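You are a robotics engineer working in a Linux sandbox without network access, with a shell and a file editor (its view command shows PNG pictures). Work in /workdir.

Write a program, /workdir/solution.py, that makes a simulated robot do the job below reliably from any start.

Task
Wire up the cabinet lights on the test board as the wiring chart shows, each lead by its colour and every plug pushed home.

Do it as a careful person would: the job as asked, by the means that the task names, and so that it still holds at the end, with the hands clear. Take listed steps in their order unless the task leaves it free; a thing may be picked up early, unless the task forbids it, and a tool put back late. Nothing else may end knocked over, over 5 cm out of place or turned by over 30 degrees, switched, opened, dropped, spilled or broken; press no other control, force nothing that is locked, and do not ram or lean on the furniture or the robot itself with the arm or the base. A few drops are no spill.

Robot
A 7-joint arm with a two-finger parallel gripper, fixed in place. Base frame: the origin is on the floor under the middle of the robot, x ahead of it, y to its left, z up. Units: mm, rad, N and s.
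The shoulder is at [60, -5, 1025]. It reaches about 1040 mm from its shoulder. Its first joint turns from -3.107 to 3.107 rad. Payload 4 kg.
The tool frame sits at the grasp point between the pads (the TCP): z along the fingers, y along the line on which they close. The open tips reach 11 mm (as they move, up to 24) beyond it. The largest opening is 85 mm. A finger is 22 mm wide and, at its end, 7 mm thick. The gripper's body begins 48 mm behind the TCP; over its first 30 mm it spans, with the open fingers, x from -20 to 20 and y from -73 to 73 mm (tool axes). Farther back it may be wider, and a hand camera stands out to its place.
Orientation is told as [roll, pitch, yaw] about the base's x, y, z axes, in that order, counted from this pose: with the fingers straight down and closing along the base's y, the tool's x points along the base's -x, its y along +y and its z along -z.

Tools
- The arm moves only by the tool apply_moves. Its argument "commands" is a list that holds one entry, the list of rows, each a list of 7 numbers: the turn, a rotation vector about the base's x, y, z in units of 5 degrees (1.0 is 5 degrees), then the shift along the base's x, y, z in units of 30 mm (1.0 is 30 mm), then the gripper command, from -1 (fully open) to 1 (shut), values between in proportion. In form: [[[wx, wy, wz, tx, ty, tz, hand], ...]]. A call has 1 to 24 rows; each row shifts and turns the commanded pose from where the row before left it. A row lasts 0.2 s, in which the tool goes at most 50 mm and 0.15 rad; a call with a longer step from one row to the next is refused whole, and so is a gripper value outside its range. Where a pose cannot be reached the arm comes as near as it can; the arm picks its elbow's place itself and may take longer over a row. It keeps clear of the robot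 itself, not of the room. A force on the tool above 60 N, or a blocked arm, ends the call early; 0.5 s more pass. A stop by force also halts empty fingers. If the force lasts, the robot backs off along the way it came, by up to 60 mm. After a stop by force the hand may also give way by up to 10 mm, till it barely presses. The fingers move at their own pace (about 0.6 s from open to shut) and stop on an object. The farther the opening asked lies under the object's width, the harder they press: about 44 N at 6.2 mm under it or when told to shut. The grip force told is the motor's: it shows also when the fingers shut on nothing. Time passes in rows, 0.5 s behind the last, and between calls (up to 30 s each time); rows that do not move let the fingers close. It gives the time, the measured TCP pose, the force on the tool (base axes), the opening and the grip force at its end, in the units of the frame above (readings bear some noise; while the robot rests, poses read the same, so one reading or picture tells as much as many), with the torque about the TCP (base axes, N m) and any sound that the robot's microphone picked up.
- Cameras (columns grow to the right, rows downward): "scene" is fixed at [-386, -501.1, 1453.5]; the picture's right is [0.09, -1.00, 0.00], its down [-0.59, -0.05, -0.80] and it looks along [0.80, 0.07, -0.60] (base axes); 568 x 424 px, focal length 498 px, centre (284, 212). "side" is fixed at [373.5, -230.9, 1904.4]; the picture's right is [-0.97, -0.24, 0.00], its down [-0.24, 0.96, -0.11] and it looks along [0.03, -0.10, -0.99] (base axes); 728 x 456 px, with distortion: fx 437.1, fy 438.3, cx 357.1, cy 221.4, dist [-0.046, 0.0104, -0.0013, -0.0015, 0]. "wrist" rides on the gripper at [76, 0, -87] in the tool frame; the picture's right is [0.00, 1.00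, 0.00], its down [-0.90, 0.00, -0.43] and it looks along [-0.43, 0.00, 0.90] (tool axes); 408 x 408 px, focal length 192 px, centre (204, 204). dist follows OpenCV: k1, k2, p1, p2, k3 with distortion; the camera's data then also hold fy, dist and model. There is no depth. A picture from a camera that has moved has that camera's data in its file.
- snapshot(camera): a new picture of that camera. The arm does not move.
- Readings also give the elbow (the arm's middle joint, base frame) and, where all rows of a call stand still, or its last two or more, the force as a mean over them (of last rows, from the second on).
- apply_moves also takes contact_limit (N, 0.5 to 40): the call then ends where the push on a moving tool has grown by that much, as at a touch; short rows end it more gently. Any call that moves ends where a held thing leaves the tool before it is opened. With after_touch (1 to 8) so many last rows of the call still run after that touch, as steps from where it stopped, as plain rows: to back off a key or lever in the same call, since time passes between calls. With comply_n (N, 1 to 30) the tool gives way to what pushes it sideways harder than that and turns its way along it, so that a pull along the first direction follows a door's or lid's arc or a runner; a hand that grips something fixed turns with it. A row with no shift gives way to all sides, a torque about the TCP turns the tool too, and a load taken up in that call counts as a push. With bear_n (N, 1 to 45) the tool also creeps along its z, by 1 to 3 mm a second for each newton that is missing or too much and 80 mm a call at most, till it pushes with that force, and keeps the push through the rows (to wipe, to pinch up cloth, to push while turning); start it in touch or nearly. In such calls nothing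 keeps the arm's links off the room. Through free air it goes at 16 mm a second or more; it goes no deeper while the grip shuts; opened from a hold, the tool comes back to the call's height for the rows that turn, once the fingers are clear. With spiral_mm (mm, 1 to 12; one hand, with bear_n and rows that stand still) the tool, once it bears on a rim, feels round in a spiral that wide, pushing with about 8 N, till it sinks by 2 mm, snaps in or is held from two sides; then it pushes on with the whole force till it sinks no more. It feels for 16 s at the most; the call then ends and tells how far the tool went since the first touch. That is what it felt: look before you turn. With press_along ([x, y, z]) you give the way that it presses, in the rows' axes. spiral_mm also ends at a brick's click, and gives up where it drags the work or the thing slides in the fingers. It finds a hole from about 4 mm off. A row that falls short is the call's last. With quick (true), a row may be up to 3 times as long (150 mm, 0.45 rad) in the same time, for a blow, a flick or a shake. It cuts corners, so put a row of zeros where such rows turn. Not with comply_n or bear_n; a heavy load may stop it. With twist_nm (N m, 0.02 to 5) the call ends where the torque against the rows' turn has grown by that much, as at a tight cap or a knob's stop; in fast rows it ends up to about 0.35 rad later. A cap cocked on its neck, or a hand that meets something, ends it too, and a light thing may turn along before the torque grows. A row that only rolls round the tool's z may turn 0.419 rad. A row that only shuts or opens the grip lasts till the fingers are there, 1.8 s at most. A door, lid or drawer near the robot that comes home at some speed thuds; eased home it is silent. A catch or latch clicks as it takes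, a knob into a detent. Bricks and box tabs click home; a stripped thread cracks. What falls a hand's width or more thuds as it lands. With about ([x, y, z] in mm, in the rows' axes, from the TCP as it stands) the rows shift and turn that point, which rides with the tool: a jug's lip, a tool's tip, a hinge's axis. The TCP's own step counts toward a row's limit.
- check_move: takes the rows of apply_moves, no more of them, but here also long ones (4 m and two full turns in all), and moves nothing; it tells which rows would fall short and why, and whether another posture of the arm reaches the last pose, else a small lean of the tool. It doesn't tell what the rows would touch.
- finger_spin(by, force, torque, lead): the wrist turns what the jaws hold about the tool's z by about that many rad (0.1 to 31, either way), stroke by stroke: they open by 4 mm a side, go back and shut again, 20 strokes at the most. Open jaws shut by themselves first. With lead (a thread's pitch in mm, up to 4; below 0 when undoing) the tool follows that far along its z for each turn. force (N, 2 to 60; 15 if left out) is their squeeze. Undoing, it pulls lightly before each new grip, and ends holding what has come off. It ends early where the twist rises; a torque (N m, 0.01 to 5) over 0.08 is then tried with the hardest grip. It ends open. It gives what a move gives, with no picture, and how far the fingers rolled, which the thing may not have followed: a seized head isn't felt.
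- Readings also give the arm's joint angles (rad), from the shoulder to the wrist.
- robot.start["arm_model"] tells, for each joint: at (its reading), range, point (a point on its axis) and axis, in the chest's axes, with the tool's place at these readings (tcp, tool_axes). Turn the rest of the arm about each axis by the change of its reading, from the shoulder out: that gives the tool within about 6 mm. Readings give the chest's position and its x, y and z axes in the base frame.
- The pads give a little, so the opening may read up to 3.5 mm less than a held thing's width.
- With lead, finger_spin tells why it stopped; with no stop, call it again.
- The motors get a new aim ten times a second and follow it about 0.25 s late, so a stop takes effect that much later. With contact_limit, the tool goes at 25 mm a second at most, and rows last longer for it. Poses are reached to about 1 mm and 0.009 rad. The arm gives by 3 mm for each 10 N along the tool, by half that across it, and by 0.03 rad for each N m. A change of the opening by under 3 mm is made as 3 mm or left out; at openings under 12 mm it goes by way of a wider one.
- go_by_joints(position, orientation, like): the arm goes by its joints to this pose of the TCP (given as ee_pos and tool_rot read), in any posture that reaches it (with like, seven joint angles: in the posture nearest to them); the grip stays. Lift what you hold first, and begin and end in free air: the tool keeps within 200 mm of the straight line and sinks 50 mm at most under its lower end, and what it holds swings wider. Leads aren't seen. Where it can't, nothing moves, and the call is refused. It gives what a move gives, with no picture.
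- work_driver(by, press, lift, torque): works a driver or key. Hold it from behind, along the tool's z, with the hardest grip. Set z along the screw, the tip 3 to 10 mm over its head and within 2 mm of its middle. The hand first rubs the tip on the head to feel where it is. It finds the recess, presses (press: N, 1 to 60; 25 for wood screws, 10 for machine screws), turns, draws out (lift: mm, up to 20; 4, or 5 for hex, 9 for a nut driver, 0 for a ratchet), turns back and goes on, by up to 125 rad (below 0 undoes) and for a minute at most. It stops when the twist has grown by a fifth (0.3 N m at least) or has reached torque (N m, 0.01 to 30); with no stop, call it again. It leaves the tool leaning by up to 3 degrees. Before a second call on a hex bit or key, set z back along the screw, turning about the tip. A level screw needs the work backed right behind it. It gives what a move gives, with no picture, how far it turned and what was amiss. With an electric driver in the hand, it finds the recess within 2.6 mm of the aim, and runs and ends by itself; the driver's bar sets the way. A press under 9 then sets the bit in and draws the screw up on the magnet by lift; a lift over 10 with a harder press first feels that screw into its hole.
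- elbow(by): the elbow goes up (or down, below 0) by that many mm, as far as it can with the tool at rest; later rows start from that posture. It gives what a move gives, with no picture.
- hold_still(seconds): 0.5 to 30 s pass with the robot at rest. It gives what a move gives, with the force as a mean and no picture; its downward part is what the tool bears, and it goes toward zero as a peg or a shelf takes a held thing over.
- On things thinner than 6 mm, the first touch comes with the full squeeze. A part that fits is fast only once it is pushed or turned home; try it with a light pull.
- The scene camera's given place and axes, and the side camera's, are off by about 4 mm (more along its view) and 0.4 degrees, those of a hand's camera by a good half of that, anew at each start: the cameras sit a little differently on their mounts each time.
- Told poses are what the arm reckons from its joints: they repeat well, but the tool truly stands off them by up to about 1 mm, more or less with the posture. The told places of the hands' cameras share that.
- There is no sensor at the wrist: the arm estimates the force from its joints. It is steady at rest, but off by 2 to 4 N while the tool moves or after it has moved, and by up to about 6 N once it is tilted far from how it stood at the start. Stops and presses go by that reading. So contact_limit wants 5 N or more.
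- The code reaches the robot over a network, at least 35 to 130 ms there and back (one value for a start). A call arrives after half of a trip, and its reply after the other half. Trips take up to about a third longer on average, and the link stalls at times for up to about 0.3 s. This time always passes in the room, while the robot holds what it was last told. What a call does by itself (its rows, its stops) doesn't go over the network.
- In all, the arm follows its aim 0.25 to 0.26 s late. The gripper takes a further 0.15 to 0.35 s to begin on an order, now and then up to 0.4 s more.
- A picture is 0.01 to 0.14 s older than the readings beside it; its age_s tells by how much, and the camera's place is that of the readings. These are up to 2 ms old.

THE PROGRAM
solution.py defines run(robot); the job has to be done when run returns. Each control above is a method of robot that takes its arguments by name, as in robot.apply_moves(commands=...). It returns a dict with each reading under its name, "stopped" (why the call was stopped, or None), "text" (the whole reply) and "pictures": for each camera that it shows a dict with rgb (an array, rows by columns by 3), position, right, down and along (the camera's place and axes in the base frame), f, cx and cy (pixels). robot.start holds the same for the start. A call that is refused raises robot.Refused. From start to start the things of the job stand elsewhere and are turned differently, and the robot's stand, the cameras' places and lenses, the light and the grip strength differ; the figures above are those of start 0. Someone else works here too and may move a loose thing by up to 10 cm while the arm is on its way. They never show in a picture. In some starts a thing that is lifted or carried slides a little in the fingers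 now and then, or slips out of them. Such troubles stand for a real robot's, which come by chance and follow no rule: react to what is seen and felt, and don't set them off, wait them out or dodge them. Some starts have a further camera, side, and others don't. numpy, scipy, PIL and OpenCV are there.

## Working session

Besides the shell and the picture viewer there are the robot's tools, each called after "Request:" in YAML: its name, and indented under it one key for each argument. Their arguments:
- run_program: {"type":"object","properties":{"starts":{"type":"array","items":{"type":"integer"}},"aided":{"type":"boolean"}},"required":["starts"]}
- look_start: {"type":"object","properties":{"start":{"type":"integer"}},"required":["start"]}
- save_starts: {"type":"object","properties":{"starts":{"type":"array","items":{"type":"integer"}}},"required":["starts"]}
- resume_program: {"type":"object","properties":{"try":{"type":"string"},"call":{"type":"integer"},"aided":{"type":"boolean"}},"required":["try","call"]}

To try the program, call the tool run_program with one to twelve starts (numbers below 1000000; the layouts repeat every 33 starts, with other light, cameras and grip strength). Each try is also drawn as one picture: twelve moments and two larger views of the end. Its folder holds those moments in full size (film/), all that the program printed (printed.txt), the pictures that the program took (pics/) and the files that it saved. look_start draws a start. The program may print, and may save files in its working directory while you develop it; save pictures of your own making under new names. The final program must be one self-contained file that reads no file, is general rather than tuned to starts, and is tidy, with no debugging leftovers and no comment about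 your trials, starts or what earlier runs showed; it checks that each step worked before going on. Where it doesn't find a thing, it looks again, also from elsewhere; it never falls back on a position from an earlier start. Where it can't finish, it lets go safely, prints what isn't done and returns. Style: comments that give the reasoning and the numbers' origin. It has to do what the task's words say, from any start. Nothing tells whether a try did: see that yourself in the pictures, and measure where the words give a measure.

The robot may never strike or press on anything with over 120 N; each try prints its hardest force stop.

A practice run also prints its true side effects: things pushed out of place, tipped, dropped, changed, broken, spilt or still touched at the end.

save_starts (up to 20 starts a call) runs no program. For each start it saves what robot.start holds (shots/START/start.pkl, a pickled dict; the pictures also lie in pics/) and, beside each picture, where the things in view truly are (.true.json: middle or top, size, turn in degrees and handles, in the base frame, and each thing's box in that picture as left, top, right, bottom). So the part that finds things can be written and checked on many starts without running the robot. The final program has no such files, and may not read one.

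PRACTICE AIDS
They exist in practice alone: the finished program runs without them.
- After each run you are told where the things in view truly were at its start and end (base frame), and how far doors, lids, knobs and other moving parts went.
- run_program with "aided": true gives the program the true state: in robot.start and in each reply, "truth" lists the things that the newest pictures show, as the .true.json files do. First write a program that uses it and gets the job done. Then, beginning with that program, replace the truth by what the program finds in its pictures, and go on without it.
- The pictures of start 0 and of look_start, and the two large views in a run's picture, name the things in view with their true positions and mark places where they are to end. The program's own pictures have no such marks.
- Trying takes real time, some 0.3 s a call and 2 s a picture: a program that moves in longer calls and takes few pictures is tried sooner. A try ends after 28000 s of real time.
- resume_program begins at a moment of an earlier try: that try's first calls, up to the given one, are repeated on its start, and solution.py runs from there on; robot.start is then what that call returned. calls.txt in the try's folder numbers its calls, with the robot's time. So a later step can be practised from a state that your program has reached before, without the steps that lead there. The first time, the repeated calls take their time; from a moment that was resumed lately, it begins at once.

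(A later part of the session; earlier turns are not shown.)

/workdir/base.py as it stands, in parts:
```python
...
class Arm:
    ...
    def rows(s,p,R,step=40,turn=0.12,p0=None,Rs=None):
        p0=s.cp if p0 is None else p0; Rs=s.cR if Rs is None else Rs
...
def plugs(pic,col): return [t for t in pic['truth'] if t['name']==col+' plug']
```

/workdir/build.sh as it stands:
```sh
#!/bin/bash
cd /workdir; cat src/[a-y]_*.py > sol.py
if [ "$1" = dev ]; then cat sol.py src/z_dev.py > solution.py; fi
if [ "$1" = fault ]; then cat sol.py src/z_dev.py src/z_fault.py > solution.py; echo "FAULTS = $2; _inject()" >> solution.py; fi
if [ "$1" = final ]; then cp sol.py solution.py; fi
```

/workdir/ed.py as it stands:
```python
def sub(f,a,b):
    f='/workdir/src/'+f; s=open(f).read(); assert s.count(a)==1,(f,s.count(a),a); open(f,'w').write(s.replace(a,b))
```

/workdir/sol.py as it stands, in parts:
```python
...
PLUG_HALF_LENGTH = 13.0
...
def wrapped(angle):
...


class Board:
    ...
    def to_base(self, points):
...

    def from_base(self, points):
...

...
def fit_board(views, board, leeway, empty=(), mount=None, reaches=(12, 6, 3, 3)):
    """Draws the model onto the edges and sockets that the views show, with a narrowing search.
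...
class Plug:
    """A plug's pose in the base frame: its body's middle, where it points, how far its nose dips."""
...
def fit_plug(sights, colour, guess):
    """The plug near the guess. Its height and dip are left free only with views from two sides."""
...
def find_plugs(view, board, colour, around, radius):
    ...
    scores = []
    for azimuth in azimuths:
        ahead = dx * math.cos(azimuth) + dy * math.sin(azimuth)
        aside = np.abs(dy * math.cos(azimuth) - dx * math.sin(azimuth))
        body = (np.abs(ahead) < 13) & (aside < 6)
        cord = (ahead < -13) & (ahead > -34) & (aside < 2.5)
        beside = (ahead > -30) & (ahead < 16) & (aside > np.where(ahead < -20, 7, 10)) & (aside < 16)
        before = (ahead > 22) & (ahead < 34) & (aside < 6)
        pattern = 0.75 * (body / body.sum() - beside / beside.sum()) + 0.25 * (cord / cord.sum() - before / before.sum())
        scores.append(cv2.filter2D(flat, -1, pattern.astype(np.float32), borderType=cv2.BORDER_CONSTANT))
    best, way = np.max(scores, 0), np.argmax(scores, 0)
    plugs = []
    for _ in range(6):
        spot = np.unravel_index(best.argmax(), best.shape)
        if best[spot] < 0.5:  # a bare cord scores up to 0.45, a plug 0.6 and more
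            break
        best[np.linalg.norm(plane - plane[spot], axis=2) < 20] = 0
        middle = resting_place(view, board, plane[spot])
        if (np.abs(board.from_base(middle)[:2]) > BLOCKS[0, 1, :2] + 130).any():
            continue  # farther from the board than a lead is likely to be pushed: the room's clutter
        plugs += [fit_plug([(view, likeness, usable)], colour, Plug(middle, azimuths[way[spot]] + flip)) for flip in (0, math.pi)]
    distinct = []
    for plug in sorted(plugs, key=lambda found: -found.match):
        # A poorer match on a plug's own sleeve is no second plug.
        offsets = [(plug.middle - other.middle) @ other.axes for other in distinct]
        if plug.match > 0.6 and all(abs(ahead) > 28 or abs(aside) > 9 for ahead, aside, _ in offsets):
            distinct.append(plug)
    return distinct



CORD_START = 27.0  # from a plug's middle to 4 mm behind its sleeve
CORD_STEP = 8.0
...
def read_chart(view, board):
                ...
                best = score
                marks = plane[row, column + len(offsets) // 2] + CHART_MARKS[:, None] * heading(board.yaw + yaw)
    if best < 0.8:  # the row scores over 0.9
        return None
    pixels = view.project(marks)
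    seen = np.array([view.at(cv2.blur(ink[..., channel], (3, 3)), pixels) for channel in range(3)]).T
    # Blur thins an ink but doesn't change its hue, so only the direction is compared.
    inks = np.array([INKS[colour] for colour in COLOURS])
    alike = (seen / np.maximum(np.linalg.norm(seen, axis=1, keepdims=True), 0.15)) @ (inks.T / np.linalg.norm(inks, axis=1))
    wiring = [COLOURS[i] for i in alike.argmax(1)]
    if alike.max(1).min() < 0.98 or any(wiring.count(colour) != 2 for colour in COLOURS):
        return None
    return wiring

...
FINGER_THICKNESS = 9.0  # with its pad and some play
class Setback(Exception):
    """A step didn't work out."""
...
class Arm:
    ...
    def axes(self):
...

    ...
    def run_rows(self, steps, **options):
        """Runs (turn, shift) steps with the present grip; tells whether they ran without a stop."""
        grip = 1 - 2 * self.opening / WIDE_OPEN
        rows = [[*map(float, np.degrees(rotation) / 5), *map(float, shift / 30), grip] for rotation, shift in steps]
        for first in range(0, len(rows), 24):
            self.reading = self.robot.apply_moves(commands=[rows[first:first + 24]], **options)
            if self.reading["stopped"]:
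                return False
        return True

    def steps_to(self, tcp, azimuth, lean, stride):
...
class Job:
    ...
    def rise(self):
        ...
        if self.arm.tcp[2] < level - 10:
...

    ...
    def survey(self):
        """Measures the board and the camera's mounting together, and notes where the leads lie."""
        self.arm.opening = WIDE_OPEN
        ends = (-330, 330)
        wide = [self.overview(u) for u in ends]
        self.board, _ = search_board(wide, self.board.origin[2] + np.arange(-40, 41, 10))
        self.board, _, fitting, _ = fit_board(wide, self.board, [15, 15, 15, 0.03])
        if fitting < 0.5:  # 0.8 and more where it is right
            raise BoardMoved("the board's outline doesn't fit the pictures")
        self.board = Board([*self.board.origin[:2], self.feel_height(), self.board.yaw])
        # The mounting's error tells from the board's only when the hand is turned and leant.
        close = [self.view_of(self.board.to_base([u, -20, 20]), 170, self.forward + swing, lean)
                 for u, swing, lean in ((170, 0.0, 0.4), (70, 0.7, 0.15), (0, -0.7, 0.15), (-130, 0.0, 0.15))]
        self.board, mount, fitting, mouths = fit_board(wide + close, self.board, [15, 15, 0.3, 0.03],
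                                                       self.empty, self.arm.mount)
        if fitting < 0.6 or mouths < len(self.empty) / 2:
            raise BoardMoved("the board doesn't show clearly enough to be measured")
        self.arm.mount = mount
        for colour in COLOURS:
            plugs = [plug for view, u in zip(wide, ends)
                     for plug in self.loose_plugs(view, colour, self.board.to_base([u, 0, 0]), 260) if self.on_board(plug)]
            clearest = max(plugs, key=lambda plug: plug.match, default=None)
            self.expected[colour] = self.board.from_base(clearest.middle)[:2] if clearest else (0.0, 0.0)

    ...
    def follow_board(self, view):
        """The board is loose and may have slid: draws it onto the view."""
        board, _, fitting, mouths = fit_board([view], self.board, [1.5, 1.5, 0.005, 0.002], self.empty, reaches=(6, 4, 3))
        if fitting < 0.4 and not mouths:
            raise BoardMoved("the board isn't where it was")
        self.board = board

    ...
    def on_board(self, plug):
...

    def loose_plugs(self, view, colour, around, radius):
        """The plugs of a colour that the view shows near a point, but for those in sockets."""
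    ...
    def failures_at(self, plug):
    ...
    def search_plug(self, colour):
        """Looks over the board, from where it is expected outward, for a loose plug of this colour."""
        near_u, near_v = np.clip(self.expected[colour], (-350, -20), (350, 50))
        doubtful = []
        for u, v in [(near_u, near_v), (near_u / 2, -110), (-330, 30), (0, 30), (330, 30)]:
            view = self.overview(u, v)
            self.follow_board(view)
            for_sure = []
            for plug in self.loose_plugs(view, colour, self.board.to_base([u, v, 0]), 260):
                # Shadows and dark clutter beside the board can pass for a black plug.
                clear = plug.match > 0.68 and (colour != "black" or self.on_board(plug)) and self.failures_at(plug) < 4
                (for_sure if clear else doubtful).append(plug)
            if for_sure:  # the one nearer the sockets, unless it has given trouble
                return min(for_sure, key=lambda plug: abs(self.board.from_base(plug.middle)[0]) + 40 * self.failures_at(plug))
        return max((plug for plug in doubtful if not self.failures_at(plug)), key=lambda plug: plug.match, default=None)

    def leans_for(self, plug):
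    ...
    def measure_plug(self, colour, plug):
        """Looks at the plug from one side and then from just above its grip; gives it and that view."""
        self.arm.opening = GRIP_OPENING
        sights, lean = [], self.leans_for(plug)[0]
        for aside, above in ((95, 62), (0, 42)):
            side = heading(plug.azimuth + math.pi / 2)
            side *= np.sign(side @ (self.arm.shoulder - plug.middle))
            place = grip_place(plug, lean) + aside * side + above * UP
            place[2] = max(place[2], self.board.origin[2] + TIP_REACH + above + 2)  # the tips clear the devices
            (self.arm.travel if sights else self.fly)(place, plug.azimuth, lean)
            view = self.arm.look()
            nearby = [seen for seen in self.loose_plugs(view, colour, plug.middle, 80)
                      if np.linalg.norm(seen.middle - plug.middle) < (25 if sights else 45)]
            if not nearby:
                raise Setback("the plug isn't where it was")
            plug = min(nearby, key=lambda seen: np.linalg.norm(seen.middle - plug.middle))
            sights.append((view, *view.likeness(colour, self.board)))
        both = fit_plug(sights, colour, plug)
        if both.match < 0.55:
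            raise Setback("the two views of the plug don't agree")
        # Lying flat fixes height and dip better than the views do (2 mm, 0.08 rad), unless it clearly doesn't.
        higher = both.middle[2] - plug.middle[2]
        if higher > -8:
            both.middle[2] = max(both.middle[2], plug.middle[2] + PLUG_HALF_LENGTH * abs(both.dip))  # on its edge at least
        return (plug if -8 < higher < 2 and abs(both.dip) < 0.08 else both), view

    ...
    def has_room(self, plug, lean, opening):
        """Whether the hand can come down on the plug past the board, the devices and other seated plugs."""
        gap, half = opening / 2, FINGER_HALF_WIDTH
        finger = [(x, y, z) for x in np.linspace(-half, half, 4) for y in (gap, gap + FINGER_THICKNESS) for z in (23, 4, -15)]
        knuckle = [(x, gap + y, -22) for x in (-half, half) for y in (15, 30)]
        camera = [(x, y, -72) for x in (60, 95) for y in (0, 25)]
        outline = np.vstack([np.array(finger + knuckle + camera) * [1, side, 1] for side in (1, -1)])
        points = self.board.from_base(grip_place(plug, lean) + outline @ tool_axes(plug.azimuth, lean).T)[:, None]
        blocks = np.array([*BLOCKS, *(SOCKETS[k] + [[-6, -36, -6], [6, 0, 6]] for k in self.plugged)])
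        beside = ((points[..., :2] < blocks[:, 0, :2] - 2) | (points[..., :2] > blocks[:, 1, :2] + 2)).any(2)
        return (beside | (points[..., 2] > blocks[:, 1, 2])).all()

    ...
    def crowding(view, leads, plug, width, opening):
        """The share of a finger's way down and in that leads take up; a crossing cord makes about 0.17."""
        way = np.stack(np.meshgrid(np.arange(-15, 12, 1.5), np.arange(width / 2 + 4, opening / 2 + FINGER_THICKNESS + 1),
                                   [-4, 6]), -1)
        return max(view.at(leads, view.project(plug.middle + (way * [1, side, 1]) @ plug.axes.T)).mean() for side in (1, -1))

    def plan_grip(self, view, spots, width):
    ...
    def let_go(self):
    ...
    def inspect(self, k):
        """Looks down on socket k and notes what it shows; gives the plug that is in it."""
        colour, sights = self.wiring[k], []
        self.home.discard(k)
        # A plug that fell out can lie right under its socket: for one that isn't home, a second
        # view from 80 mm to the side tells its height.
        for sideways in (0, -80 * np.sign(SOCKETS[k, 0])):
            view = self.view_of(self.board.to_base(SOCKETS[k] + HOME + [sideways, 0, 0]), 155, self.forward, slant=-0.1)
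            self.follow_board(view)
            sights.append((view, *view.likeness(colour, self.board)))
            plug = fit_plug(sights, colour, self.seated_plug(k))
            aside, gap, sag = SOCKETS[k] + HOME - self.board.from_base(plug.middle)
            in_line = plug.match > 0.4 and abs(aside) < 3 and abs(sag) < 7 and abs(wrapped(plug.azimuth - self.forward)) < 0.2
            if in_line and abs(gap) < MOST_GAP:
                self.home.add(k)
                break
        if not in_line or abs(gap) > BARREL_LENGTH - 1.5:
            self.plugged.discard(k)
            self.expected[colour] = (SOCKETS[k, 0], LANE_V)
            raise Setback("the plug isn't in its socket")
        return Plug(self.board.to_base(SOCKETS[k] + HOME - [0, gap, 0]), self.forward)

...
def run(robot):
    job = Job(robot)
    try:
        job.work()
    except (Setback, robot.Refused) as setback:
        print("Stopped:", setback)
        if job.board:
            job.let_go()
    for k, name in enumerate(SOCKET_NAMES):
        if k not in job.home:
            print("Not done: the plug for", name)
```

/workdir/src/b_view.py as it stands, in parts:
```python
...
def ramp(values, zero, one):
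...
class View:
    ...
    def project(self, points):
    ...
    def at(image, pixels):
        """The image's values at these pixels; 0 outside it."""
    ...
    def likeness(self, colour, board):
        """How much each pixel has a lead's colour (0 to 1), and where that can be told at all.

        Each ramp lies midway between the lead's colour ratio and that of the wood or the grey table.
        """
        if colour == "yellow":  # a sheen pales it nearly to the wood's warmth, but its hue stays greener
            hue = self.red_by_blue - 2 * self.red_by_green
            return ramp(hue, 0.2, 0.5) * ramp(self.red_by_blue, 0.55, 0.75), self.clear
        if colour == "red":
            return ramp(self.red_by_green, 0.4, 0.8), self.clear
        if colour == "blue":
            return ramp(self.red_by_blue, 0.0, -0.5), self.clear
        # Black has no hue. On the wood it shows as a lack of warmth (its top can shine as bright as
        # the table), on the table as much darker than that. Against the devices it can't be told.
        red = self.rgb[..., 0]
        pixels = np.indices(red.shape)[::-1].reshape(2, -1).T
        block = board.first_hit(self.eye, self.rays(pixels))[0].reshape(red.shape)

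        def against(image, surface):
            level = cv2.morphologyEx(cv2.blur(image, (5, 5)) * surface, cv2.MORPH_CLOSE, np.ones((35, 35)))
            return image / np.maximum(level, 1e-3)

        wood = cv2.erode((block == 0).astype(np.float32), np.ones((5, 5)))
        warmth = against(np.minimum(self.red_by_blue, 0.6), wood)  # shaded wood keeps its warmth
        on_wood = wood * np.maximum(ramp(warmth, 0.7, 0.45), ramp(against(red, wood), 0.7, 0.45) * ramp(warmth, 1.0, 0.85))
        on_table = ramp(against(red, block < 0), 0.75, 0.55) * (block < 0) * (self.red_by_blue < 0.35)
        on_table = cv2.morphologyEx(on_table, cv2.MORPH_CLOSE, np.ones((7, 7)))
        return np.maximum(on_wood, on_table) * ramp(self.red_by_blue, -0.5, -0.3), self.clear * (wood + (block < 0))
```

```bash
cd /workdir && python3 - <<'E'
from ed import sub
sub('f_arm.py','''            self.reading = self.robot.apply_moves(commands=[rows[first:first + 24]], **options)
''','''            try:
                self.reading = self.robot.apply_moves(commands=[rows[first:first + 24]], **options)
            except self.robot.Refused as refusal:
                raise Setback(f"a move was refused: {refusal}") from refusal
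''')
sub('g_job.py','''    except (Setback, robot.Refused) as setback:
        print("Stopped:", setback)
        if job.board:
            job.let_go()
''','''    except Setback as setback:  # it comes with empty fingers: connect has laid down what they held
        print("Stopped:", setback)
        if job.board:
            with suppress(Setback):
                job.rise()
''')
E
./build.sh; awk 'length>120{print FILENAME":"FNR": "length}' src/[a-g]_*.py; python3 -m pyflakes sol.py 2>&1 | head; python3 -m pycodestyle --max-line-length=120 sol.py 2>&1 | head -30
```

```text
src/b_view.py:95: 123
src/d_plug.py:126: 121
src/d_plug.py:138: 130
src/e_chart.py:40: 124
src/g_job.py:153: 123
src/g_job.py:167: 122
src/g_job.py:211: 126
src/g_job.py:242: 123
src/g_job.py:250: 126
src/g_job.py:262: 121
src/g_job.py:264: 125
src/g_job.py:450: 126
python3.13: No module named pyflakes
python3.13: No module named pycodestyle
```

```bash
cd /workdir && python3 - <<'E'
from ed import sub
sub('b_view.py','''        on_wood = wood * np.maximum(ramp(warmth, 0.7, 0.45), ramp(against(red, wood), 0.7, 0.45) * ramp(warmth, 1.0, 0.85))
''','''        dark = ramp(against(red, wood), 0.7, 0.45) * ramp(warmth, 1.0, 0.85)
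        on_wood = wood * np.maximum(ramp(warmth, 0.7, 0.45), dark)
''')
sub('d_plug.py','''        pattern = 0.75 * (body / body.sum() - beside / beside.sum()) + 0.25 * (cord / cord.sum() - before / before.sum())
''','''        pattern = (0.75 * (body / body.sum() - beside / beside.sum())
                   + 0.25 * (cord / cord.sum() - before / before.sum()))
''')
sub('d_plug.py','''        plugs += [fit_plug([(view, likeness, usable)], colour, Plug(middle, azimuths[way[spot]] + flip)) for flip in (0, math.pi)]
''','''        for flip in (0, math.pi):
            plugs.append(fit_plug([(view, likeness, usable)], colour, Plug(middle, azimuths[way[spot]] + flip)))
''')
sub('d_plug.py','''    return distinct



CORD_START''','''    return distinct


CORD_START''')
sub('e_chart.py','''    alike = (seen / np.maximum(np.linalg.norm(seen, axis=1, keepdims=True), 0.15)) @ (inks.T / np.linalg.norm(inks, axis=1))
''','''    seen /= np.maximum(np.linalg.norm(seen, axis=1, keepdims=True), 0.15)
    alike = seen @ (inks.T / np.linalg.norm(inks, axis=1))
''')
sub('g_job.py','''            plugs = [plug for view, u in zip(wide, ends)
                     for plug in self.loose_plugs(view, colour, self.board.to_base([u, 0, 0]), 260) if self.on_board(plug)]
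            clearest = max(plugs, key=lambda plug: plug.match, default=None)
''','''            plugs = [plug for view, u in zip(wide, ends)
                     for plug in self.loose_plugs(view, colour, self.board.to_base([u, 0, 0]), 260)]
            clearest = max(filter(self.on_board, plugs), key=lambda plug: plug.match, default=None)
''')
sub('g_job.py','''        board, _, fitting, mouths = fit_board([view], self.board, [1.5, 1.5, 0.005, 0.002], self.empty, reaches=(6, 4, 3))
''','''        leeway = [1.5, 1.5, 0.005, 0.002]  # its height was felt and stays; one view mustn't overrule the survey
        board, _, fitting, mouths = fit_board([view], self.board, leeway, self.empty, reaches=(6, 4, 3))
''')
sub('g_job.py','''                return min(for_sure, key=lambda plug: abs(self.board.from_base(plug.middle)[0]) + 40 * self.failures_at(plug))
''','''                return min(for_sure,
                           key=lambda plug: abs(self.board.from_base(plug.middle)[0]) + 40 * self.failures_at(plug))
''')
sub('g_job.py','''        if higher > -8:
            both.middle[2] = max(both.middle[2], plug.middle[2] + PLUG_HALF_LENGTH * abs(both.dip))  # on its edge at least
''','''        if higher > -8:  # not down on the table, so a tilted plug rests on its edge at the lowest
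            both.middle[2] = max(both.middle[2], plug.middle[2] + PLUG_HALF_LENGTH * abs(both.dip))
''')
sub('g_job.py','''        finger = [(x, y, z) for x in np.linspace(-half, half, 4) for y in (gap, gap + FINGER_THICKNESS) for z in (23, 4, -15)]
''','''        finger = [(x, y, z) for x in np.linspace(-half, half, 4) for y in (gap, gap + FINGER_THICKNESS)
                  for z in (23, 4, -15)]
''')
sub('g_job.py','''        way = np.stack(np.meshgrid(np.arange(-15, 12, 1.5), np.arange(width / 2 + 4, opening / 2 + FINGER_THICKNESS + 1),
                                   [-4, 6]), -1)
        return max(view.at(leads, view.project(plug.middle + (way * [1, side, 1]) @ plug.axes.T)).mean() for side in (1, -1))
''','''        across = np.arange(width / 2 + 4, opening / 2 + FINGER_THICKNESS + 1)
        way = np.stack(np.meshgrid(np.arange(-15, 12, 1.5), across, [-4, 6]), -1)
        return max(view.at(leads, view.project(plug.middle + (way * [1, side, 1]) @ plug.axes.T)).mean()
                   for side in (1, -1))
''')
sub('g_job.py','''            in_line = plug.match > 0.4 and abs(aside) < 3 and abs(sag) < 7 and abs(wrapped(plug.azimuth - self.forward)) < 0.2
''','''            askew = abs(wrapped(plug.azimuth - self.forward))
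            in_line = plug.match > 0.4 and abs(aside) < 3 and abs(sag) < 7 and askew < 0.2
''')
E
./build.sh dev; awk 'length>120{print FILENAME":"FNR": "length}' src/[a-g]_*.py; python3 -c "import sol"; python3 - <<'E'
import ast,re
src=open('/workdir/sol.py').read(); t=ast.parse(src)
names=set()
for n in ast.walk(t):
    if isinstance(n,(ast.FunctionDef,ast.ClassDef)): names.add(n.name)
    if isinstance(n,ast.Name) and isinstance(n.ctx,ast.Store): names.add(n.id)
    if isinstance(n,ast.Attribute) and isinstance(n.ctx,ast.Store): names.add(n.attr)
    if isinstance(n,ast.alias): names.add(n.asname or n.name)
print([n for n in names if len(re.findall(r'\b'+n+r'\b',src))<2])
E
```

```text
['run']
```

Request:
run_program:
  starts: [100,101,102,103,104,105,106,107]

```text
start 100: the program crashed; ended at 54 s after 23 calls; force stops 0; side effects: none; picture: runs/016_start100/film.png
truly, at the start (base frame, mm): black lead middle [716.0, -143.0, 763.0]; black plug middle [805.0, -201.0, 767.0], turned -139.0 degrees; black plug middle [763.0, -238.0, 767.0], turned -139.0 degrees; red lead middle [649.0, -202.0, 763.0]; red plug middle [737.0, -261.0, 767.0], turned -139.0 degrees; red plug middle [695.0, -297.0, 767.0], turned -139.0 degrees; blue lead middle [93.0, -691.0, 763.0]; blue plug middle [181.0, -749.0, 767.0], turned -139.0 degrees; blue plug middle [139.0, -786.0, 767.0], turned -139.0 degrees; yellow lead middle [160.0, -631.0, 763.0]; yellow plug middle [249.0, -689.0, 767.0], turned -139.0 degrees; yellow plug middle [207.0, -726.0, 767.0], turned -139.0 degrees
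truly, at the end (base frame, mm): black lead middle [716.0, -143.0, 763.0]; black plug middle [805.0, -201.0, 767.0], turned -139.0 degrees; black plug middle [763.0, -238.0, 767.0], turned -139.0 degrees; red lead middle [649.0, -202.0, 763.0]; red plug middle [737.0, -261.0, 767.0], turned -139.0 degrees; red plug middle [695.0, -297.0, 767.0], turned -139.0 degrees; blue lead middle [93.0, -691.0, 763.0]; blue plug middle [181.0, -749.0, 767.0], turned -139.0 degrees; blue plug middle [139.0, -786.0, 767.0], turned -139.0 degrees; yellow lead middle [160.0, -631.0, 763.0]; yellow plug middle [249.0, -689.0, 767.0], turned -139.0 degrees; yellow plug middle [207.0, -726.0, 767.0], turned -139.0 degrees; light test board middle [425.0, -440.0, 772.0], turned -139.0 degrees; wiring chart middle [657.0, -610.0, 877.0], turned -126.0 degrees
Traceback (most recent call last):
  File "solution.py", line 1332, in run
    _run(SPY[0])
    ~~~~^^^^^^^^
  File "solution.py", line 1247, in run
    job.work()
    ~~~~~~~~^^
  File "solution.py", line 1224, in work
    self.locate_board()
    ~~~~~~~~~~~~~~~~~^^
  File "solution.py", line 881, in locate_board
    return self.survey()
           ~~~~~~~~~~~^^
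  File "solution.py", line 1304, in g
    r = f(*a, **k); log(name, fmt(a[1:]) if owner and name in('connect','search_plug','grip','inspect','tow') else '', '->', fmt(r)); return r
  File "solution.py", line 874, in survey
    for plug in self.loose_plugs(view, colour, self.board.to_base([u, 0, 0]), 260)]
                ~~~~~~~~~~~~~~~~^^^^^^^^^^^^^^^^^^^^^^^^^^^^^^^^^^^^^^^^^^^^^^^^^^
  File "solution.py", line 1304, in g
    r = f(*a, **k); log(name, fmt(a[1:]) if owner and name in('connect','search_plug','grip','inspect','tow') else '', '->', fmt(r)); return r
                                                                                                                             ~~~^^^
  File "solution.py", line 1294, in fmt
    if isinstance(x, (list, tuple)): return '(' + ', '.join(map(fmt, x)) + ')'
                                                  ~~~~~~~~~^^^^^^^^^^^^^
  File "solution.py", line 1291, in fmt
    t = truth_of(x.middle)
  File "solution.py", line 1285, in truth_of
    T = [t for t in getattr(SPY[0], 'now', []) if 'plug' in t['name']]
                    ~~~~~~~^^^^^^^^^^^^^^^^^^^
TypeError: 'function' object is not iterable

start 101: the program crashed; ended at 51 s after 22 calls; force stops 0; side effects: none; picture: runs/016_start101/film.png
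truly, at the start (base frame, mm): black lead middle [628.0, -32.0, 763.0]; black plug middle [725.0, -75.0, 767.0], turned -129.0 degrees; black plug middle [690.0, -118.0, 767.0], turned -129.0 degrees; red lead middle [571.0, -102.0, 763.0]; red plug middle [668.0, -144.0, 767.0], turned -129.0 degrees; red plug middle [633.0, -188.0, 767.0], turned -129.0 degrees; blue lead middle [105.0, -677.0, 763.0]; blue plug middle [202.0, -719.0, 767.0], turned -129.0 degrees; blue plug middle [166.0, -762.0, 767.0], turned -129.0 degrees; yellow lead middle [162.0, -607.0, 763.0]; yellow plug middle [258.0, -649.0, 767.0], turned -129.0 degrees; yellow plug middle [223.0, -693.0, 767.0], turned -129.0 degrees; light test board middle [390.0, -373.0, 772.0], turned -129.0 degrees; wiring chart middle [626.0, -503.0, 877.0], turned -133.0 degrees
truly, at the end (base frame, mm): black lead middle [628.0, -32.0, 763.0]; black plug middle [725.0, -75.0, 767.0], turned -129.0 degrees; black plug middle [690.0, -118.0, 767.0], turned -129.0 degrees; red lead middle [571.0, -102.0, 763.0]; red plug middle [668.0, -144.0, 767.0], turned -129.0 degrees; red plug middle [633.0, -188.0, 767.0], turned -129.0 degrees; blue lead middle [105.0, -677.0, 763.0]; blue plug middle [202.0, -719.0, 767.0], turned -129.0 degrees; blue plug middle [166.0, -762.0, 767.0], turned -129.0 degrees; yellow lead middle [162.0, -607.0, 763.0]; yellow plug middle [258.0, -649.0, 767.0], turned -129.0 degrees; yellow plug middle [223.0, -693.0, 767.0], turned -129.0 degrees; light test board middle [390.0, -373.0, 772.0], turned -129.0 degrees; wiring chart middle [626.0, -503.0, 877.0], turned -133.0 degrees
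Traceback (most recent call last):
  File "solution.py", line 1332, in run
    _run(SPY[0])
    ~~~~^^^^^^^^
  File "solution.py", line 1247, in run
    job.work()
    ~~~~~~~~^^
  File "solution.py", line 1224, in work
    self.locate_board()
    ~~~~~~~~~~~~~~~~~^^
  File "solution.py", line 881, in locate_board
    return self.survey()
           ~~~~~~~~~~~^^
  File "solution.py", line 1304, in g
    r = f(*a, **k); log(name, fmt(a[1:]) if owner and name in('connect','search_plug','grip','inspect','tow') else '', '->', fmt(r)); return r
  File "solution.py", line 874, in survey
    for plug in self.loose_plugs(view, colour, self.board.to_base([u, 0, 0]), 260)]
                ~~~~~~~~~~~~~~~~^^^^^^^^^^^^^^^^^^^^^^^^^^^^^^^^^^^^^^^^^^^^^^^^^^
  File "solution.py", line 1304, in g
    r = f(*a, **k); log(name, fmt(a[1:]) if owner and name in('connect','search_plug','grip','inspect','tow') else '', '->', fmt(r)); return r
                                                                                                                             ~~~^^^
  File "solution.py", line 1294, in fmt
    if isinstance(x, (list, tuple)): return '(' + ', '.join(map(fmt, x)) + ')'
                                                  ~~~~~~~~~^^^^^^^^^^^^^
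  File "solution.py", line 1291, in fmt
    t = truth_of(x.middle)
  File "solution.py", line 1285, in truth_of
    T = [t for t in getattr(SPY[0], 'now', []) if 'plug' in t['name']]
                    ~~~~~~~^^^^^^^^^^^^^^^^^^^
TypeError: 'function' object is not iterable

start 102: the program crashed; ended at 52 s after 22 calls; force stops 0; side effects: none; picture: runs/016_start102/film.png
truly, at the start (base frame, mm): black lead middle [34.0, 632.0, 763.0]; black plug middle [81.0, 726.0, 767.0], turned -42.0 degrees; black plug middle [123.0, 688.0, 767.0], turned -42.0 degrees; red lead middle [100.0, 571.0, 763.0]; red plug middle [148.0, 666.0, 767.0], turned -42.0 degrees; red plug middle [190.0, 628.0, 767.0], turned -42.0 degrees; blue lead middle [648.0, 73.0, 763.0]; blue plug middle [696.0, 168.0, 767.0], turned -42.0 degrees; blue plug middle [737.0, 130.0, 767.0], turned -42.0 degrees; yellow lead middle [581.0, 134.0, 763.0]; yellow plug middle [629.0, 228.0, 767.0], turned -42.0 degrees; yellow plug middle [670.0, 191.0, 767.0], turned -42.0 degrees; light test board middle [361.0, 375.0, 772.0], turned -42.0 degrees
truly, at the end (base frame, mm): black lead middle [34.0, 632.0, 763.0]; black plug middle [81.0, 726.0, 767.0], turned -42.0 degrees; black plug middle [123.0, 688.0, 767.0], turned -42.0 degrees; red lead middle [100.0, 571.0, 763.0]; red plug middle [148.0, 666.0, 767.0], turned -42.0 degrees; red plug middle [190.0, 628.0, 767.0], turned -42.0 degrees; blue lead middle [648.0, 73.0, 763.0]; blue plug middle [696.0, 168.0, 767.0], turned -42.0 degrees; blue plug middle [737.0, 130.0, 767.0], turned -42.0 degrees; yellow lead middle [581.0, 134.0, 763.0]; yellow plug middle [629.0, 228.0, 767.0], turned -42.0 degrees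; yellow plug middle [670.0, 191.0, 767.0], turned -42.0 degrees; light test board middle [361.0, 375.0, 772.0], turned -42.0 degrees; wiring chart middle [556.0, 649.0, 877.0], turned -37.0 degrees
Traceback (most recent call last):
  File "solution.py", line 1332, in run
    _run(SPY[0])
    ~~~~^^^^^^^^
  File "solution.py", line 1247, in run
    job.work()
    ~~~~~~~~^^
  File "solution.py", line 1224, in work
    self.locate_board()
    ~~~~~~~~~~~~~~~~~^^
  File "solution.py", line 881, in locate_board
    return self.survey()
           ~~~~~~~~~~~^^
  File "solution.py", line 1304, in g
    r = f(*a, **k); log(name, fmt(a[1:]) if owner and name in('connect','search_plug','grip','inspect','tow') else '', '->', fmt(r)); return r
  File "solution.py", line 874, in survey
    for plug in self.loose_plugs(view, colour, self.board.to_base([u, 0, 0]), 260)]
                ~~~~~~~~~~~~~~~~^^^^^^^^^^^^^^^^^^^^^^^^^^^^^^^^^^^^^^^^^^^^^^^^^^
  File "solution.py", line 1304, in g
    r = f(*a, **k); log(name, fmt(a[1:]) if owner and name in('connect','search_plug','grip','inspect','tow') else '', '->', fmt(r)); return r
                                                                                                                             ~~~^^^
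  File "solution.py", line 1294, in fmt
    if isinstance(x, (list, tuple)): return '(' + ', '.join(map(fmt, x)) + ')'
                                                  ~~~~~~~~~^^^^^^^^^^^^^
  File "solution.py", line 1291, in fmt
    t = truth_of(x.middle)
  File "solution.py", line 1285, in truth_of
    T = [t for t in getattr(SPY[0], 'now', []) if 'plug' in t['name']]
                    ~~~~~~~^^^^^^^^^^^^^^^^^^^
TypeError: 'function' object is not iterable

start 103: the program crashed; ended at 62 s after 26 calls; force stops 0; side effects: none; picture: runs/016_start103/film.png
truly, at the start (base frame, mm): black lead middle [704.0, -76.0, 763.0]; black plug middle [793.0, -134.0, 767.0], turned -139.0 degrees; black plug middle [751.0, -171.0, 767.0], turned -139.0 degrees; red lead middle [637.0, -135.0, 763.0]; red plug middle [725.0, -193.0, 767.0], turned -139.0 degrees; red plug middle [683.0, -230.0, 767.0], turned -139.0 degrees; blue lead middle [80.0, -623.0, 763.0]; blue plug middle [169.0, -681.0, 767.0], turned -139.0 degrees; blue plug middle [126.0, -718.0, 767.0], turned -139.0 degrees; yellow lead middle [148.0, -563.0, 763.0]; yellow plug middle [236.0, -622.0, 767.0], turned -139.0 degrees; yellow plug middle [194.0, -659.0, 767.0], turned -139.0 degrees; light test board middle [412.0, -372.0, 772.0], turned -139.0 degrees
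truly, at the end (base frame, mm): black lead middle [704.0, -76.0, 763.0]; black plug middle [793.0, -134.0, 767.0], turned -139.0 degrees; black plug middle [751.0, -171.0, 767.0], turned -139.0 degrees; red lead middle [637.0, -135.0, 763.0]; red plug middle [725.0, -193.0, 767.0], turned -139.0 degrees; red plug middle [683.0, -230.0, 767.0], turned -139.0 degrees; blue lead middle [80.0, -623.0, 763.0]; blue plug middle [169.0, -681.0, 767.0], turned -139.0 degrees; blue plug middle [126.0, -718.0, 767.0], turned -139.0 degrees; yellow lead middle [148.0, -563.0, 763.0]; yellow plug middle [236.0, -622.0, 767.0], turned -139.0 degrees; yellow plug middle [194.0, -659.0, 767.0], turned -139.0 degrees; light test board middle [412.0, -372.0, 772.0], turned -139.0 degrees; wiring chart middle [673.0, -517.0, 877.0], turned -135.0 degrees
Measuring the board again: the board's outline doesn't fit the pictures
Traceback (most recent call last):
  File "solution.py", line 1332, in run
    _run(SPY[0])
    ~~~~^^^^^^^^
  File "solution.py", line 1247, in run
    job.work()
    ~~~~~~~~^^
  File "solution.py", line 1224, in work
    self.locate_board()
    ~~~~~~~~~~~~~~~~~^^
  File "solution.py", line 881, in locate_board
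    return self.survey()
           ~~~~~~~~~~~^^
  File "solution.py", line 1304, in g
    r = f(*a, **k); log(name, fmt(a[1:]) if owner and name in('connect','search_plug','grip','inspect','tow') else '', '->', fmt(r)); return r
  File "solution.py", line 874, in survey
    for plug in self.loose_plugs(view, colour, self.board.to_base([u, 0, 0]), 260)]
                ~~~~~~~~~~~~~~~~^^^^^^^^^^^^^^^^^^^^^^^^^^^^^^^^^^^^^^^^^^^^^^^^^^
  File "solution.py", line 1304, in g
    r = f(*a, **k); log(name, fmt(a[1:]) if owner and name in('connect','search_plug','grip','inspect','tow') else '', '->', fmt(r)); return r
                                                                                                                             ~~~^^^
  File "solution.py", line 1294, in fmt
    if isinstance(x, (list, tuple)): return '(' + ', '.join(map(fmt, x)) + ')'
                                                  ~~~~~~~~~^^^^^^^^^^^^^
  File "solution.py", line 1291, in fmt
    t = truth_of(x.middle)
  File "solution.py", line 1285, in truth_of
    T = [t for t in getattr(SPY[0], 'now', []) if 'plug' in t['name']]
                    ~~~~~~~^^^^^^^^^^^^^^^^^^^
TypeError: 'function' object is not iterable

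start 104: the program crashed; ended at 53 s after 23 calls; force stops 0; side effects: none; picture: runs/016_start104/film.png
truly, at the start (base frame, mm): black lead middle [461.0, 429.0, 763.0]; black plug middle [564.0, 454.0, 767.0], turned -92.0 degrees; black plug middle [562.0, 398.0, 767.0], turned -92.0 degrees; red lead middle [458.0, 339.0, 763.0]; red plug middle [561.0, 364.0, 767.0], turned -92.0 degrees; red plug middle [559.0, 308.0, 767.0], turned -92.0 degrees; blue lead middle [434.0, -400.0, 763.0]; blue plug middle [536.0, -375.0, 767.0], turned -92.0 degrees; blue plug middle [534.0, -431.0, 767.0], turned -92.0 degrees; yellow lead middle [436.0, -310.0, 763.0]; yellow plug middle [539.0, -285.0, 767.0], turned -92.0 degrees; yellow plug middle [537.0, -341.0, 767.0], turned -92.0 degrees; light test board middle [477.0, 14.0, 772.0], turned -92.0 degrees; wiring chart middle [781.0, 80.0, 877.0], turned -106.0 degrees
truly, at the end (base frame, mm): black lead middle [461.0, 429.0, 763.0]; black plug middle [564.0, 454.0, 767.0], turned -92.0 degrees; black plug middle [562.0, 398.0, 767.0], turned -92.0 degrees; red lead middle [458.0, 339.0, 763.0]; red plug middle [561.0, 364.0, 767.0], turned -92.0 degrees; red plug middle [559.0, 308.0, 767.0], turned -92.0 degrees; blue lead middle [434.0, -400.0, 763.0]; blue plug middle [536.0, -375.0, 767.0], turned -92.0 degrees; blue plug middle [534.0, -431.0, 767.0], turned -92.0 degrees; yellow lead middle [436.0, -310.0, 763.0]; yellow plug middle [539.0, -285.0, 767.0], turned -92.0 degrees; yellow plug middle [537.0, -341.0, 767.0], turned -92.0 degrees; light test board middle [477.0, 14.0, 772.0], turned -92.0 degrees; wiring chart middle [781.0, 80.0, 877.0], turned -106.0 degrees
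Traceback (most recent call last):
  File "solution.py", line 1332, in run
    _run(SPY[0])
    ~~~~^^^^^^^^
  File "solution.py", line 1247, in run
    job.work()
    ~~~~~~~~^^
  File "solution.py", line 1224, in work
    self.locate_board()
    ~~~~~~~~~~~~~~~~~^^
  File "solution.py", line 881, in locate_board
    return self.survey()
           ~~~~~~~~~~~^^
  File "solution.py", line 1304, in g
    r = f(*a, **k); log(name, fmt(a[1:]) if owner and name in('connect','search_plug','grip','inspect','tow') else '', '->', fmt(r)); return r
  File "solution.py", line 874, in survey
    for plug in self.loose_plugs(view, colour, self.board.to_base([u, 0, 0]), 260)]
                ~~~~~~~~~~~~~~~~^^^^^^^^^^^^^^^^^^^^^^^^^^^^^^^^^^^^^^^^^^^^^^^^^^
  File "solution.py", line 1304, in g
    r = f(*a, **k); log(name, fmt(a[1:]) if owner and name in('connect','search_plug','grip','inspect','tow') else '', '->', fmt(r)); return r
                                                                                                                             ~~~^^^
  File "solution.py", line 1294, in fmt
    if isinstance(x, (list, tuple)): return '(' + ', '.join(map(fmt, x)) + ')'
                                                  ~~~~~~~~~^^^^^^^^^^^^^
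  File "solution.py", line 1291, in fmt
    t = truth_of(x.middle)
  File "solution.py", line 1285, in truth_of
    T = [t for t in getattr(SPY[0], 'now', []) if 'plug' in t['name']]
                    ~~~~~~~^^^^^^^^^^^^^^^^^^^
TypeError: 'function' object is not iterable

start 105: the program crashed; ended at 56 s after 22 calls; force stops 0; side effects: none; picture: runs/016_start105/film.png
truly, at the start (base frame, mm): black lead middle [476.0, 237.0, 763.0]; black plug middle [575.0, 274.0, 767.0], turned -85.0 degrees; black plug middle [580.0, 218.0, 767.0], turned -85.0 degrees; red lead middle [484.0, 148.0, 763.0]; red plug middle [583.0, 184.0, 767.0], turned -85.0 degrees; red plug middle [588.0, 128.0, 767.0], turned -85.0 degrees; blue lead middle [545.0, -590.0, 763.0]; blue plug middle [644.0, -554.0, 767.0], turned -85.0 degrees; blue plug middle [648.0, -609.0, 767.0], turned -85.0 degrees; yellow lead middle [537.0, -500.0, 763.0]; yellow plug middle [636.0, -464.0, 767.0], turned -85.0 degrees; yellow plug middle [641.0, -520.0, 767.0], turned -85.0 degrees; light test board middle [540.0, -174.0, 772.0], turned -85.0 degrees
truly, at the end (base frame, mm): black lead middle [476.0, 237.0, 763.0]; black plug middle [575.0, 274.0, 767.0], turned -85.0 degrees; black plug middle [580.0, 218.0, 767.0], turned -85.0 degrees; red lead middle [484.0, 148.0, 763.0]; red plug middle [583.0, 184.0, 767.0], turned -85.0 degrees; red plug middle [588.0, 128.0, 767.0], turned -85.0 degrees; blue lead middle [545.0, -590.0, 763.0]; blue plug middle [644.0, -554.0, 767.0], turned -85.0 degrees; blue plug middle [648.0, -609.0, 767.0], turned -85.0 degrees; yellow lead middle [537.0, -500.0, 763.0]; yellow plug middle [636.0, -464.0, 767.0],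 turned -85.0 degrees; yellow plug middle [641.0, -520.0, 767.0], turned -85.0 degrees; light test board middle [540.0, -174.0, 772.0], turned -85.0 degrees; wiring chart middle [856.0, -47.0, 877.0], turned -91.0 degrees
Traceback (most recent call last):
  File "solution.py", line 1332, in run
    _run(SPY[0])
    ~~~~^^^^^^^^
  File "solution.py", line 1247, in run
    job.work()
    ~~~~~~~~^^
  File "solution.py", line 1224, in work
    self.locate_board()
    ~~~~~~~~~~~~~~~~~^^
  File "solution.py", line 881, in locate_board
    return self.survey()
           ~~~~~~~~~~~^^
  File "solution.py", line 1304, in g
    r = f(*a, **k); log(name, fmt(a[1:]) if owner and name in('connect','search_plug','grip','inspect','tow') else '', '->', fmt(r)); return r
  File "solution.py", line 874, in survey
    for plug in self.loose_plugs(view, colour, self.board.to_base([u, 0, 0]), 260)]
                ~~~~~~~~~~~~~~~~^^^^^^^^^^^^^^^^^^^^^^^^^^^^^^^^^^^^^^^^^^^^^^^^^^
  File "solution.py", line 1304, in g
    r = f(*a, **k); log(name, fmt(a[1:]) if owner and name in('connect','search_plug','grip','inspect','tow') else '', '->', fmt(r)); return r
                                                                                                                             ~~~^^^
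  File "solution.py", line 1294, in fmt
    if isinstance(x, (list, tuple)): return '(' + ', '.join(map(fmt, x)) + ')'
                                                  ~~~~~~~~~^^^^^^^^^^^^^
  File "solution.py", line 1291, in fmt
    t = truth_of(x.middle)
  File "solution.py", line 1285, in truth_of
    T = [t for t in getattr(SPY[0], 'now', []) if 'plug' in t['name']]
                    ~~~~~~~^^^^^^^^^^^^^^^^^^^
TypeError: 'function' object is not iterable

start 106: the program crashed; ended at 54 s after 23 calls; force stops 0; side effects: none; picture: runs/016_start106/film.png
truly, at the start (base frame, mm): black lead middle [765.0, -52.0, 763.0]; black plug middle [857.0, -104.0, 767.0], turned -135.0 degrees; black plug middle [817.0, -144.0, 767.0], turned -135.0 degrees; red lead middle [701.0, -116.0, 763.0]; red plug middle [793.0, -168.0, 767.0], turned -135.0 degrees; red plug middle [754.0, -208.0, 767.0], turned -135.0 degrees; blue lead middle [179.0, -640.0, 763.0]; blue plug middle [271.0, -692.0, 767.0], turned -135.0 degrees; blue plug middle [231.0, -732.0, 767.0], turned -135.0 degrees; yellow lead middle [242.0, -576.0, 763.0]; yellow plug middle [334.0, -628.0, 767.0], turned -135.0 degrees; yellow plug middle [295.0, -668.0, 767.0], turned -135.0 degrees; light test board middle [493.0, -367.0, 772.0], turned -135.0 degrees
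truly, at the end (base frame, mm): black lead middle [765.0, -52.0, 763.0]; black plug middle [857.0, -104.0, 767.0], turned -135.0 degrees; black plug middle [817.0, -144.0, 767.0], turned -135.0 degrees; red lead middle [701.0, -116.0, 763.0]; red plug middle [793.0, -168.0, 767.0], turned -135.0 degrees; red plug middle [754.0, -208.0, 767.0], turned -135.0 degrees; blue lead middle [179.0, -640.0, 763.0]; blue plug middle [271.0, -692.0, 767.0], turned -135.0 degrees; blue plug middle [231.0, -732.0, 767.0], turned -135.0 degrees; yellow lead middle [242.0, -576.0, 763.0]; yellow plug middle [334.0, -628.0, 767.0], turned -135.0 degrees; yellow plug middle [295.0, -668.0, 767.0], turned -135.0 degrees; light test board middle [493.0, -367.0, 772.0], turned -135.0 degrees; wiring chart middle [620.0, -590.0, 877.0], turned -126.0 degrees
Traceback (most recent call last):
  File "solution.py", line 1332, in run
    _run(SPY[0])
    ~~~~^^^^^^^^
  File "solution.py", line 1247, in run
    job.work()
    ~~~~~~~~^^
  File "solution.py", line 1224, in work
    self.locate_board()
    ~~~~~~~~~~~~~~~~~^^
  File "solution.py", line 881, in locate_board
    return self.survey()
           ~~~~~~~~~~~^^
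  File "solution.py", line 1304, in g
    r = f(*a, **k); log(name, fmt(a[1:]) if owner and name in('connect','search_plug','grip','inspect','tow') else '', '->', fmt(r)); return r
  File "solution.py", line 874, in survey
    for plug in self.loose_plugs(view, colour, self.board.to_base([u, 0, 0]), 260)]
                ~~~~~~~~~~~~~~~~^^^^^^^^^^^^^^^^^^^^^^^^^^^^^^^^^^^^^^^^^^^^^^^^^^
  File "solution.py", line 1304, in g
    r = f(*a, **k); log(name, fmt(a[1:]) if owner and name in('connect','search_plug','grip','inspect','tow') else '', '->', fmt(r)); return r
                                                                                                                             ~~~^^^
  File "solution.py", line 1294, in fmt
    if isinstance(x, (list, tuple)): return '(' + ', '.join(map(fmt, x)) + ')'
                                                  ~~~~~~~~~^^^^^^^^^^^^^
  File "solution.py", line 1291, in fmt
    t = truth_of(x.middle)
  File "solution.py", line 1285, in truth_of
    T = [t for t in getattr(SPY[0], 'now', []) if 'plug' in t['name']]
                    ~~~~~~~^^^^^^^^^^^^^^^^^^^
TypeError: 'function' object is not iterable

start 107: the program crashed; ended at 55 s after 24 calls; force stops 0; side effects: none; picture: runs/016_start107/film.png
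truly, at the start (base frame, mm): black lead middle [664.0, -203.0, 763.0]; black plug middle [753.0, -261.0, 767.0], turned -139.0 degrees; black plug middle [710.0, -298.0, 767.0], turned -139.0 degrees; red lead middle [597.0, -262.0, 763.0]; red plug middle [685.0, -320.0, 767.0], turned -139.0 degrees; red plug middle [643.0, -357.0, 767.0], turned -139.0 degrees; blue lead middle [40.0, -750.0, 763.0]; blue plug middle [128.0, -808.0, 767.0], turned -139.0 degrees; blue plug middle [86.0, -845.0, 767.0], turned -139.0 degrees; yellow lead middle [108.0, -690.0, 763.0]; yellow plug middle [196.0, -748.0, 767.0], turned -139.0 degrees; yellow plug middle [154.0, -785.0, 767.0], turned -139.0 degrees
truly, at the end (base frame, mm): black lead middle [664.0, -203.0, 763.0]; black plug middle [753.0, -261.0, 767.0], turned -139.0 degrees; black plug middle [710.0, -298.0, 767.0], turned -139.0 degrees; red lead middle [597.0, -262.0, 763.0]; red plug middle [685.0, -320.0, 767.0], turned -139.0 degrees; red plug middle [643.0, -357.0, 767.0], turned -139.0 degrees; blue lead middle [40.0, -750.0, 763.0]; blue plug middle [128.0, -808.0, 767.0], turned -139.0 degrees; blue plug middle [86.0, -845.0, 767.0], turned -139.0 degrees; yellow lead middle [108.0, -690.0, 763.0]; yellow plug middle [196.0, -748.0, 767.0], turned -139.0 degrees; yellow plug middle [154.0, -785.0, 767.0], turned -139.0 degrees; light test board middle [372.0, -499.0, 772.0], turned -139.0 degrees; wiring chart middle [683.0, -660.0, 877.0], turned -146.0 degrees
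Traceback (most recent call last):
  File "solution.py", line 1332, in run
    _run(SPY[0])
    ~~~~^^^^^^^^
  File "solution.py", line 1247, in run
    job.work()
    ~~~~~~~~^^
  File "solution.py", line 1224, in work
    self.locate_board()
    ~~~~~~~~~~~~~~~~~^^
  File "solution.py", line 881, in locate_board
    return self.survey()
           ~~~~~~~~~~~^^
  File "solution.py", line 1304, in g
    r = f(*a, **k); log(name, fmt(a[1:]) if owner and name in('connect','search_plug','grip','inspect','tow') else '', '->', fmt(r)); return r
  File "solution.py", line 874, in survey
    for plug in self.loose_plugs(view, colour, self.board.to_base([u, 0, 0]), 260)]
                ~~~~~~~~~~~~~~~~^^^^^^^^^^^^^^^^^^^^^^^^^^^^^^^^^^^^^^^^^^^^^^^^^^
  File "solution.py", line 1304, in g
    r = f(*a, **k); log(name, fmt(a[1:]) if owner and name in('connect','search_plug','grip','inspect','tow') else '', '->', fmt(r)); return r
                                                                                                                             ~~~^^^
  File "solution.py", line 1294, in fmt
    if isinstance(x, (list, tuple)): return '(' + ', '.join(map(fmt, x)) + ')'
                                                  ~~~~~~~~~^^^^^^^^^^^^^
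  File "solution.py", line 1291, in fmt
    t = truth_of(x.middle)
  File "solution.py", line 1285, in truth_of
    T = [t for t in getattr(SPY[0], 'now', []) if 'plug' in t['name']]
                    ~~~~~~~^^^^^^^^^^^^^^^^^^^
TypeError: 'function' object is not iterable
```

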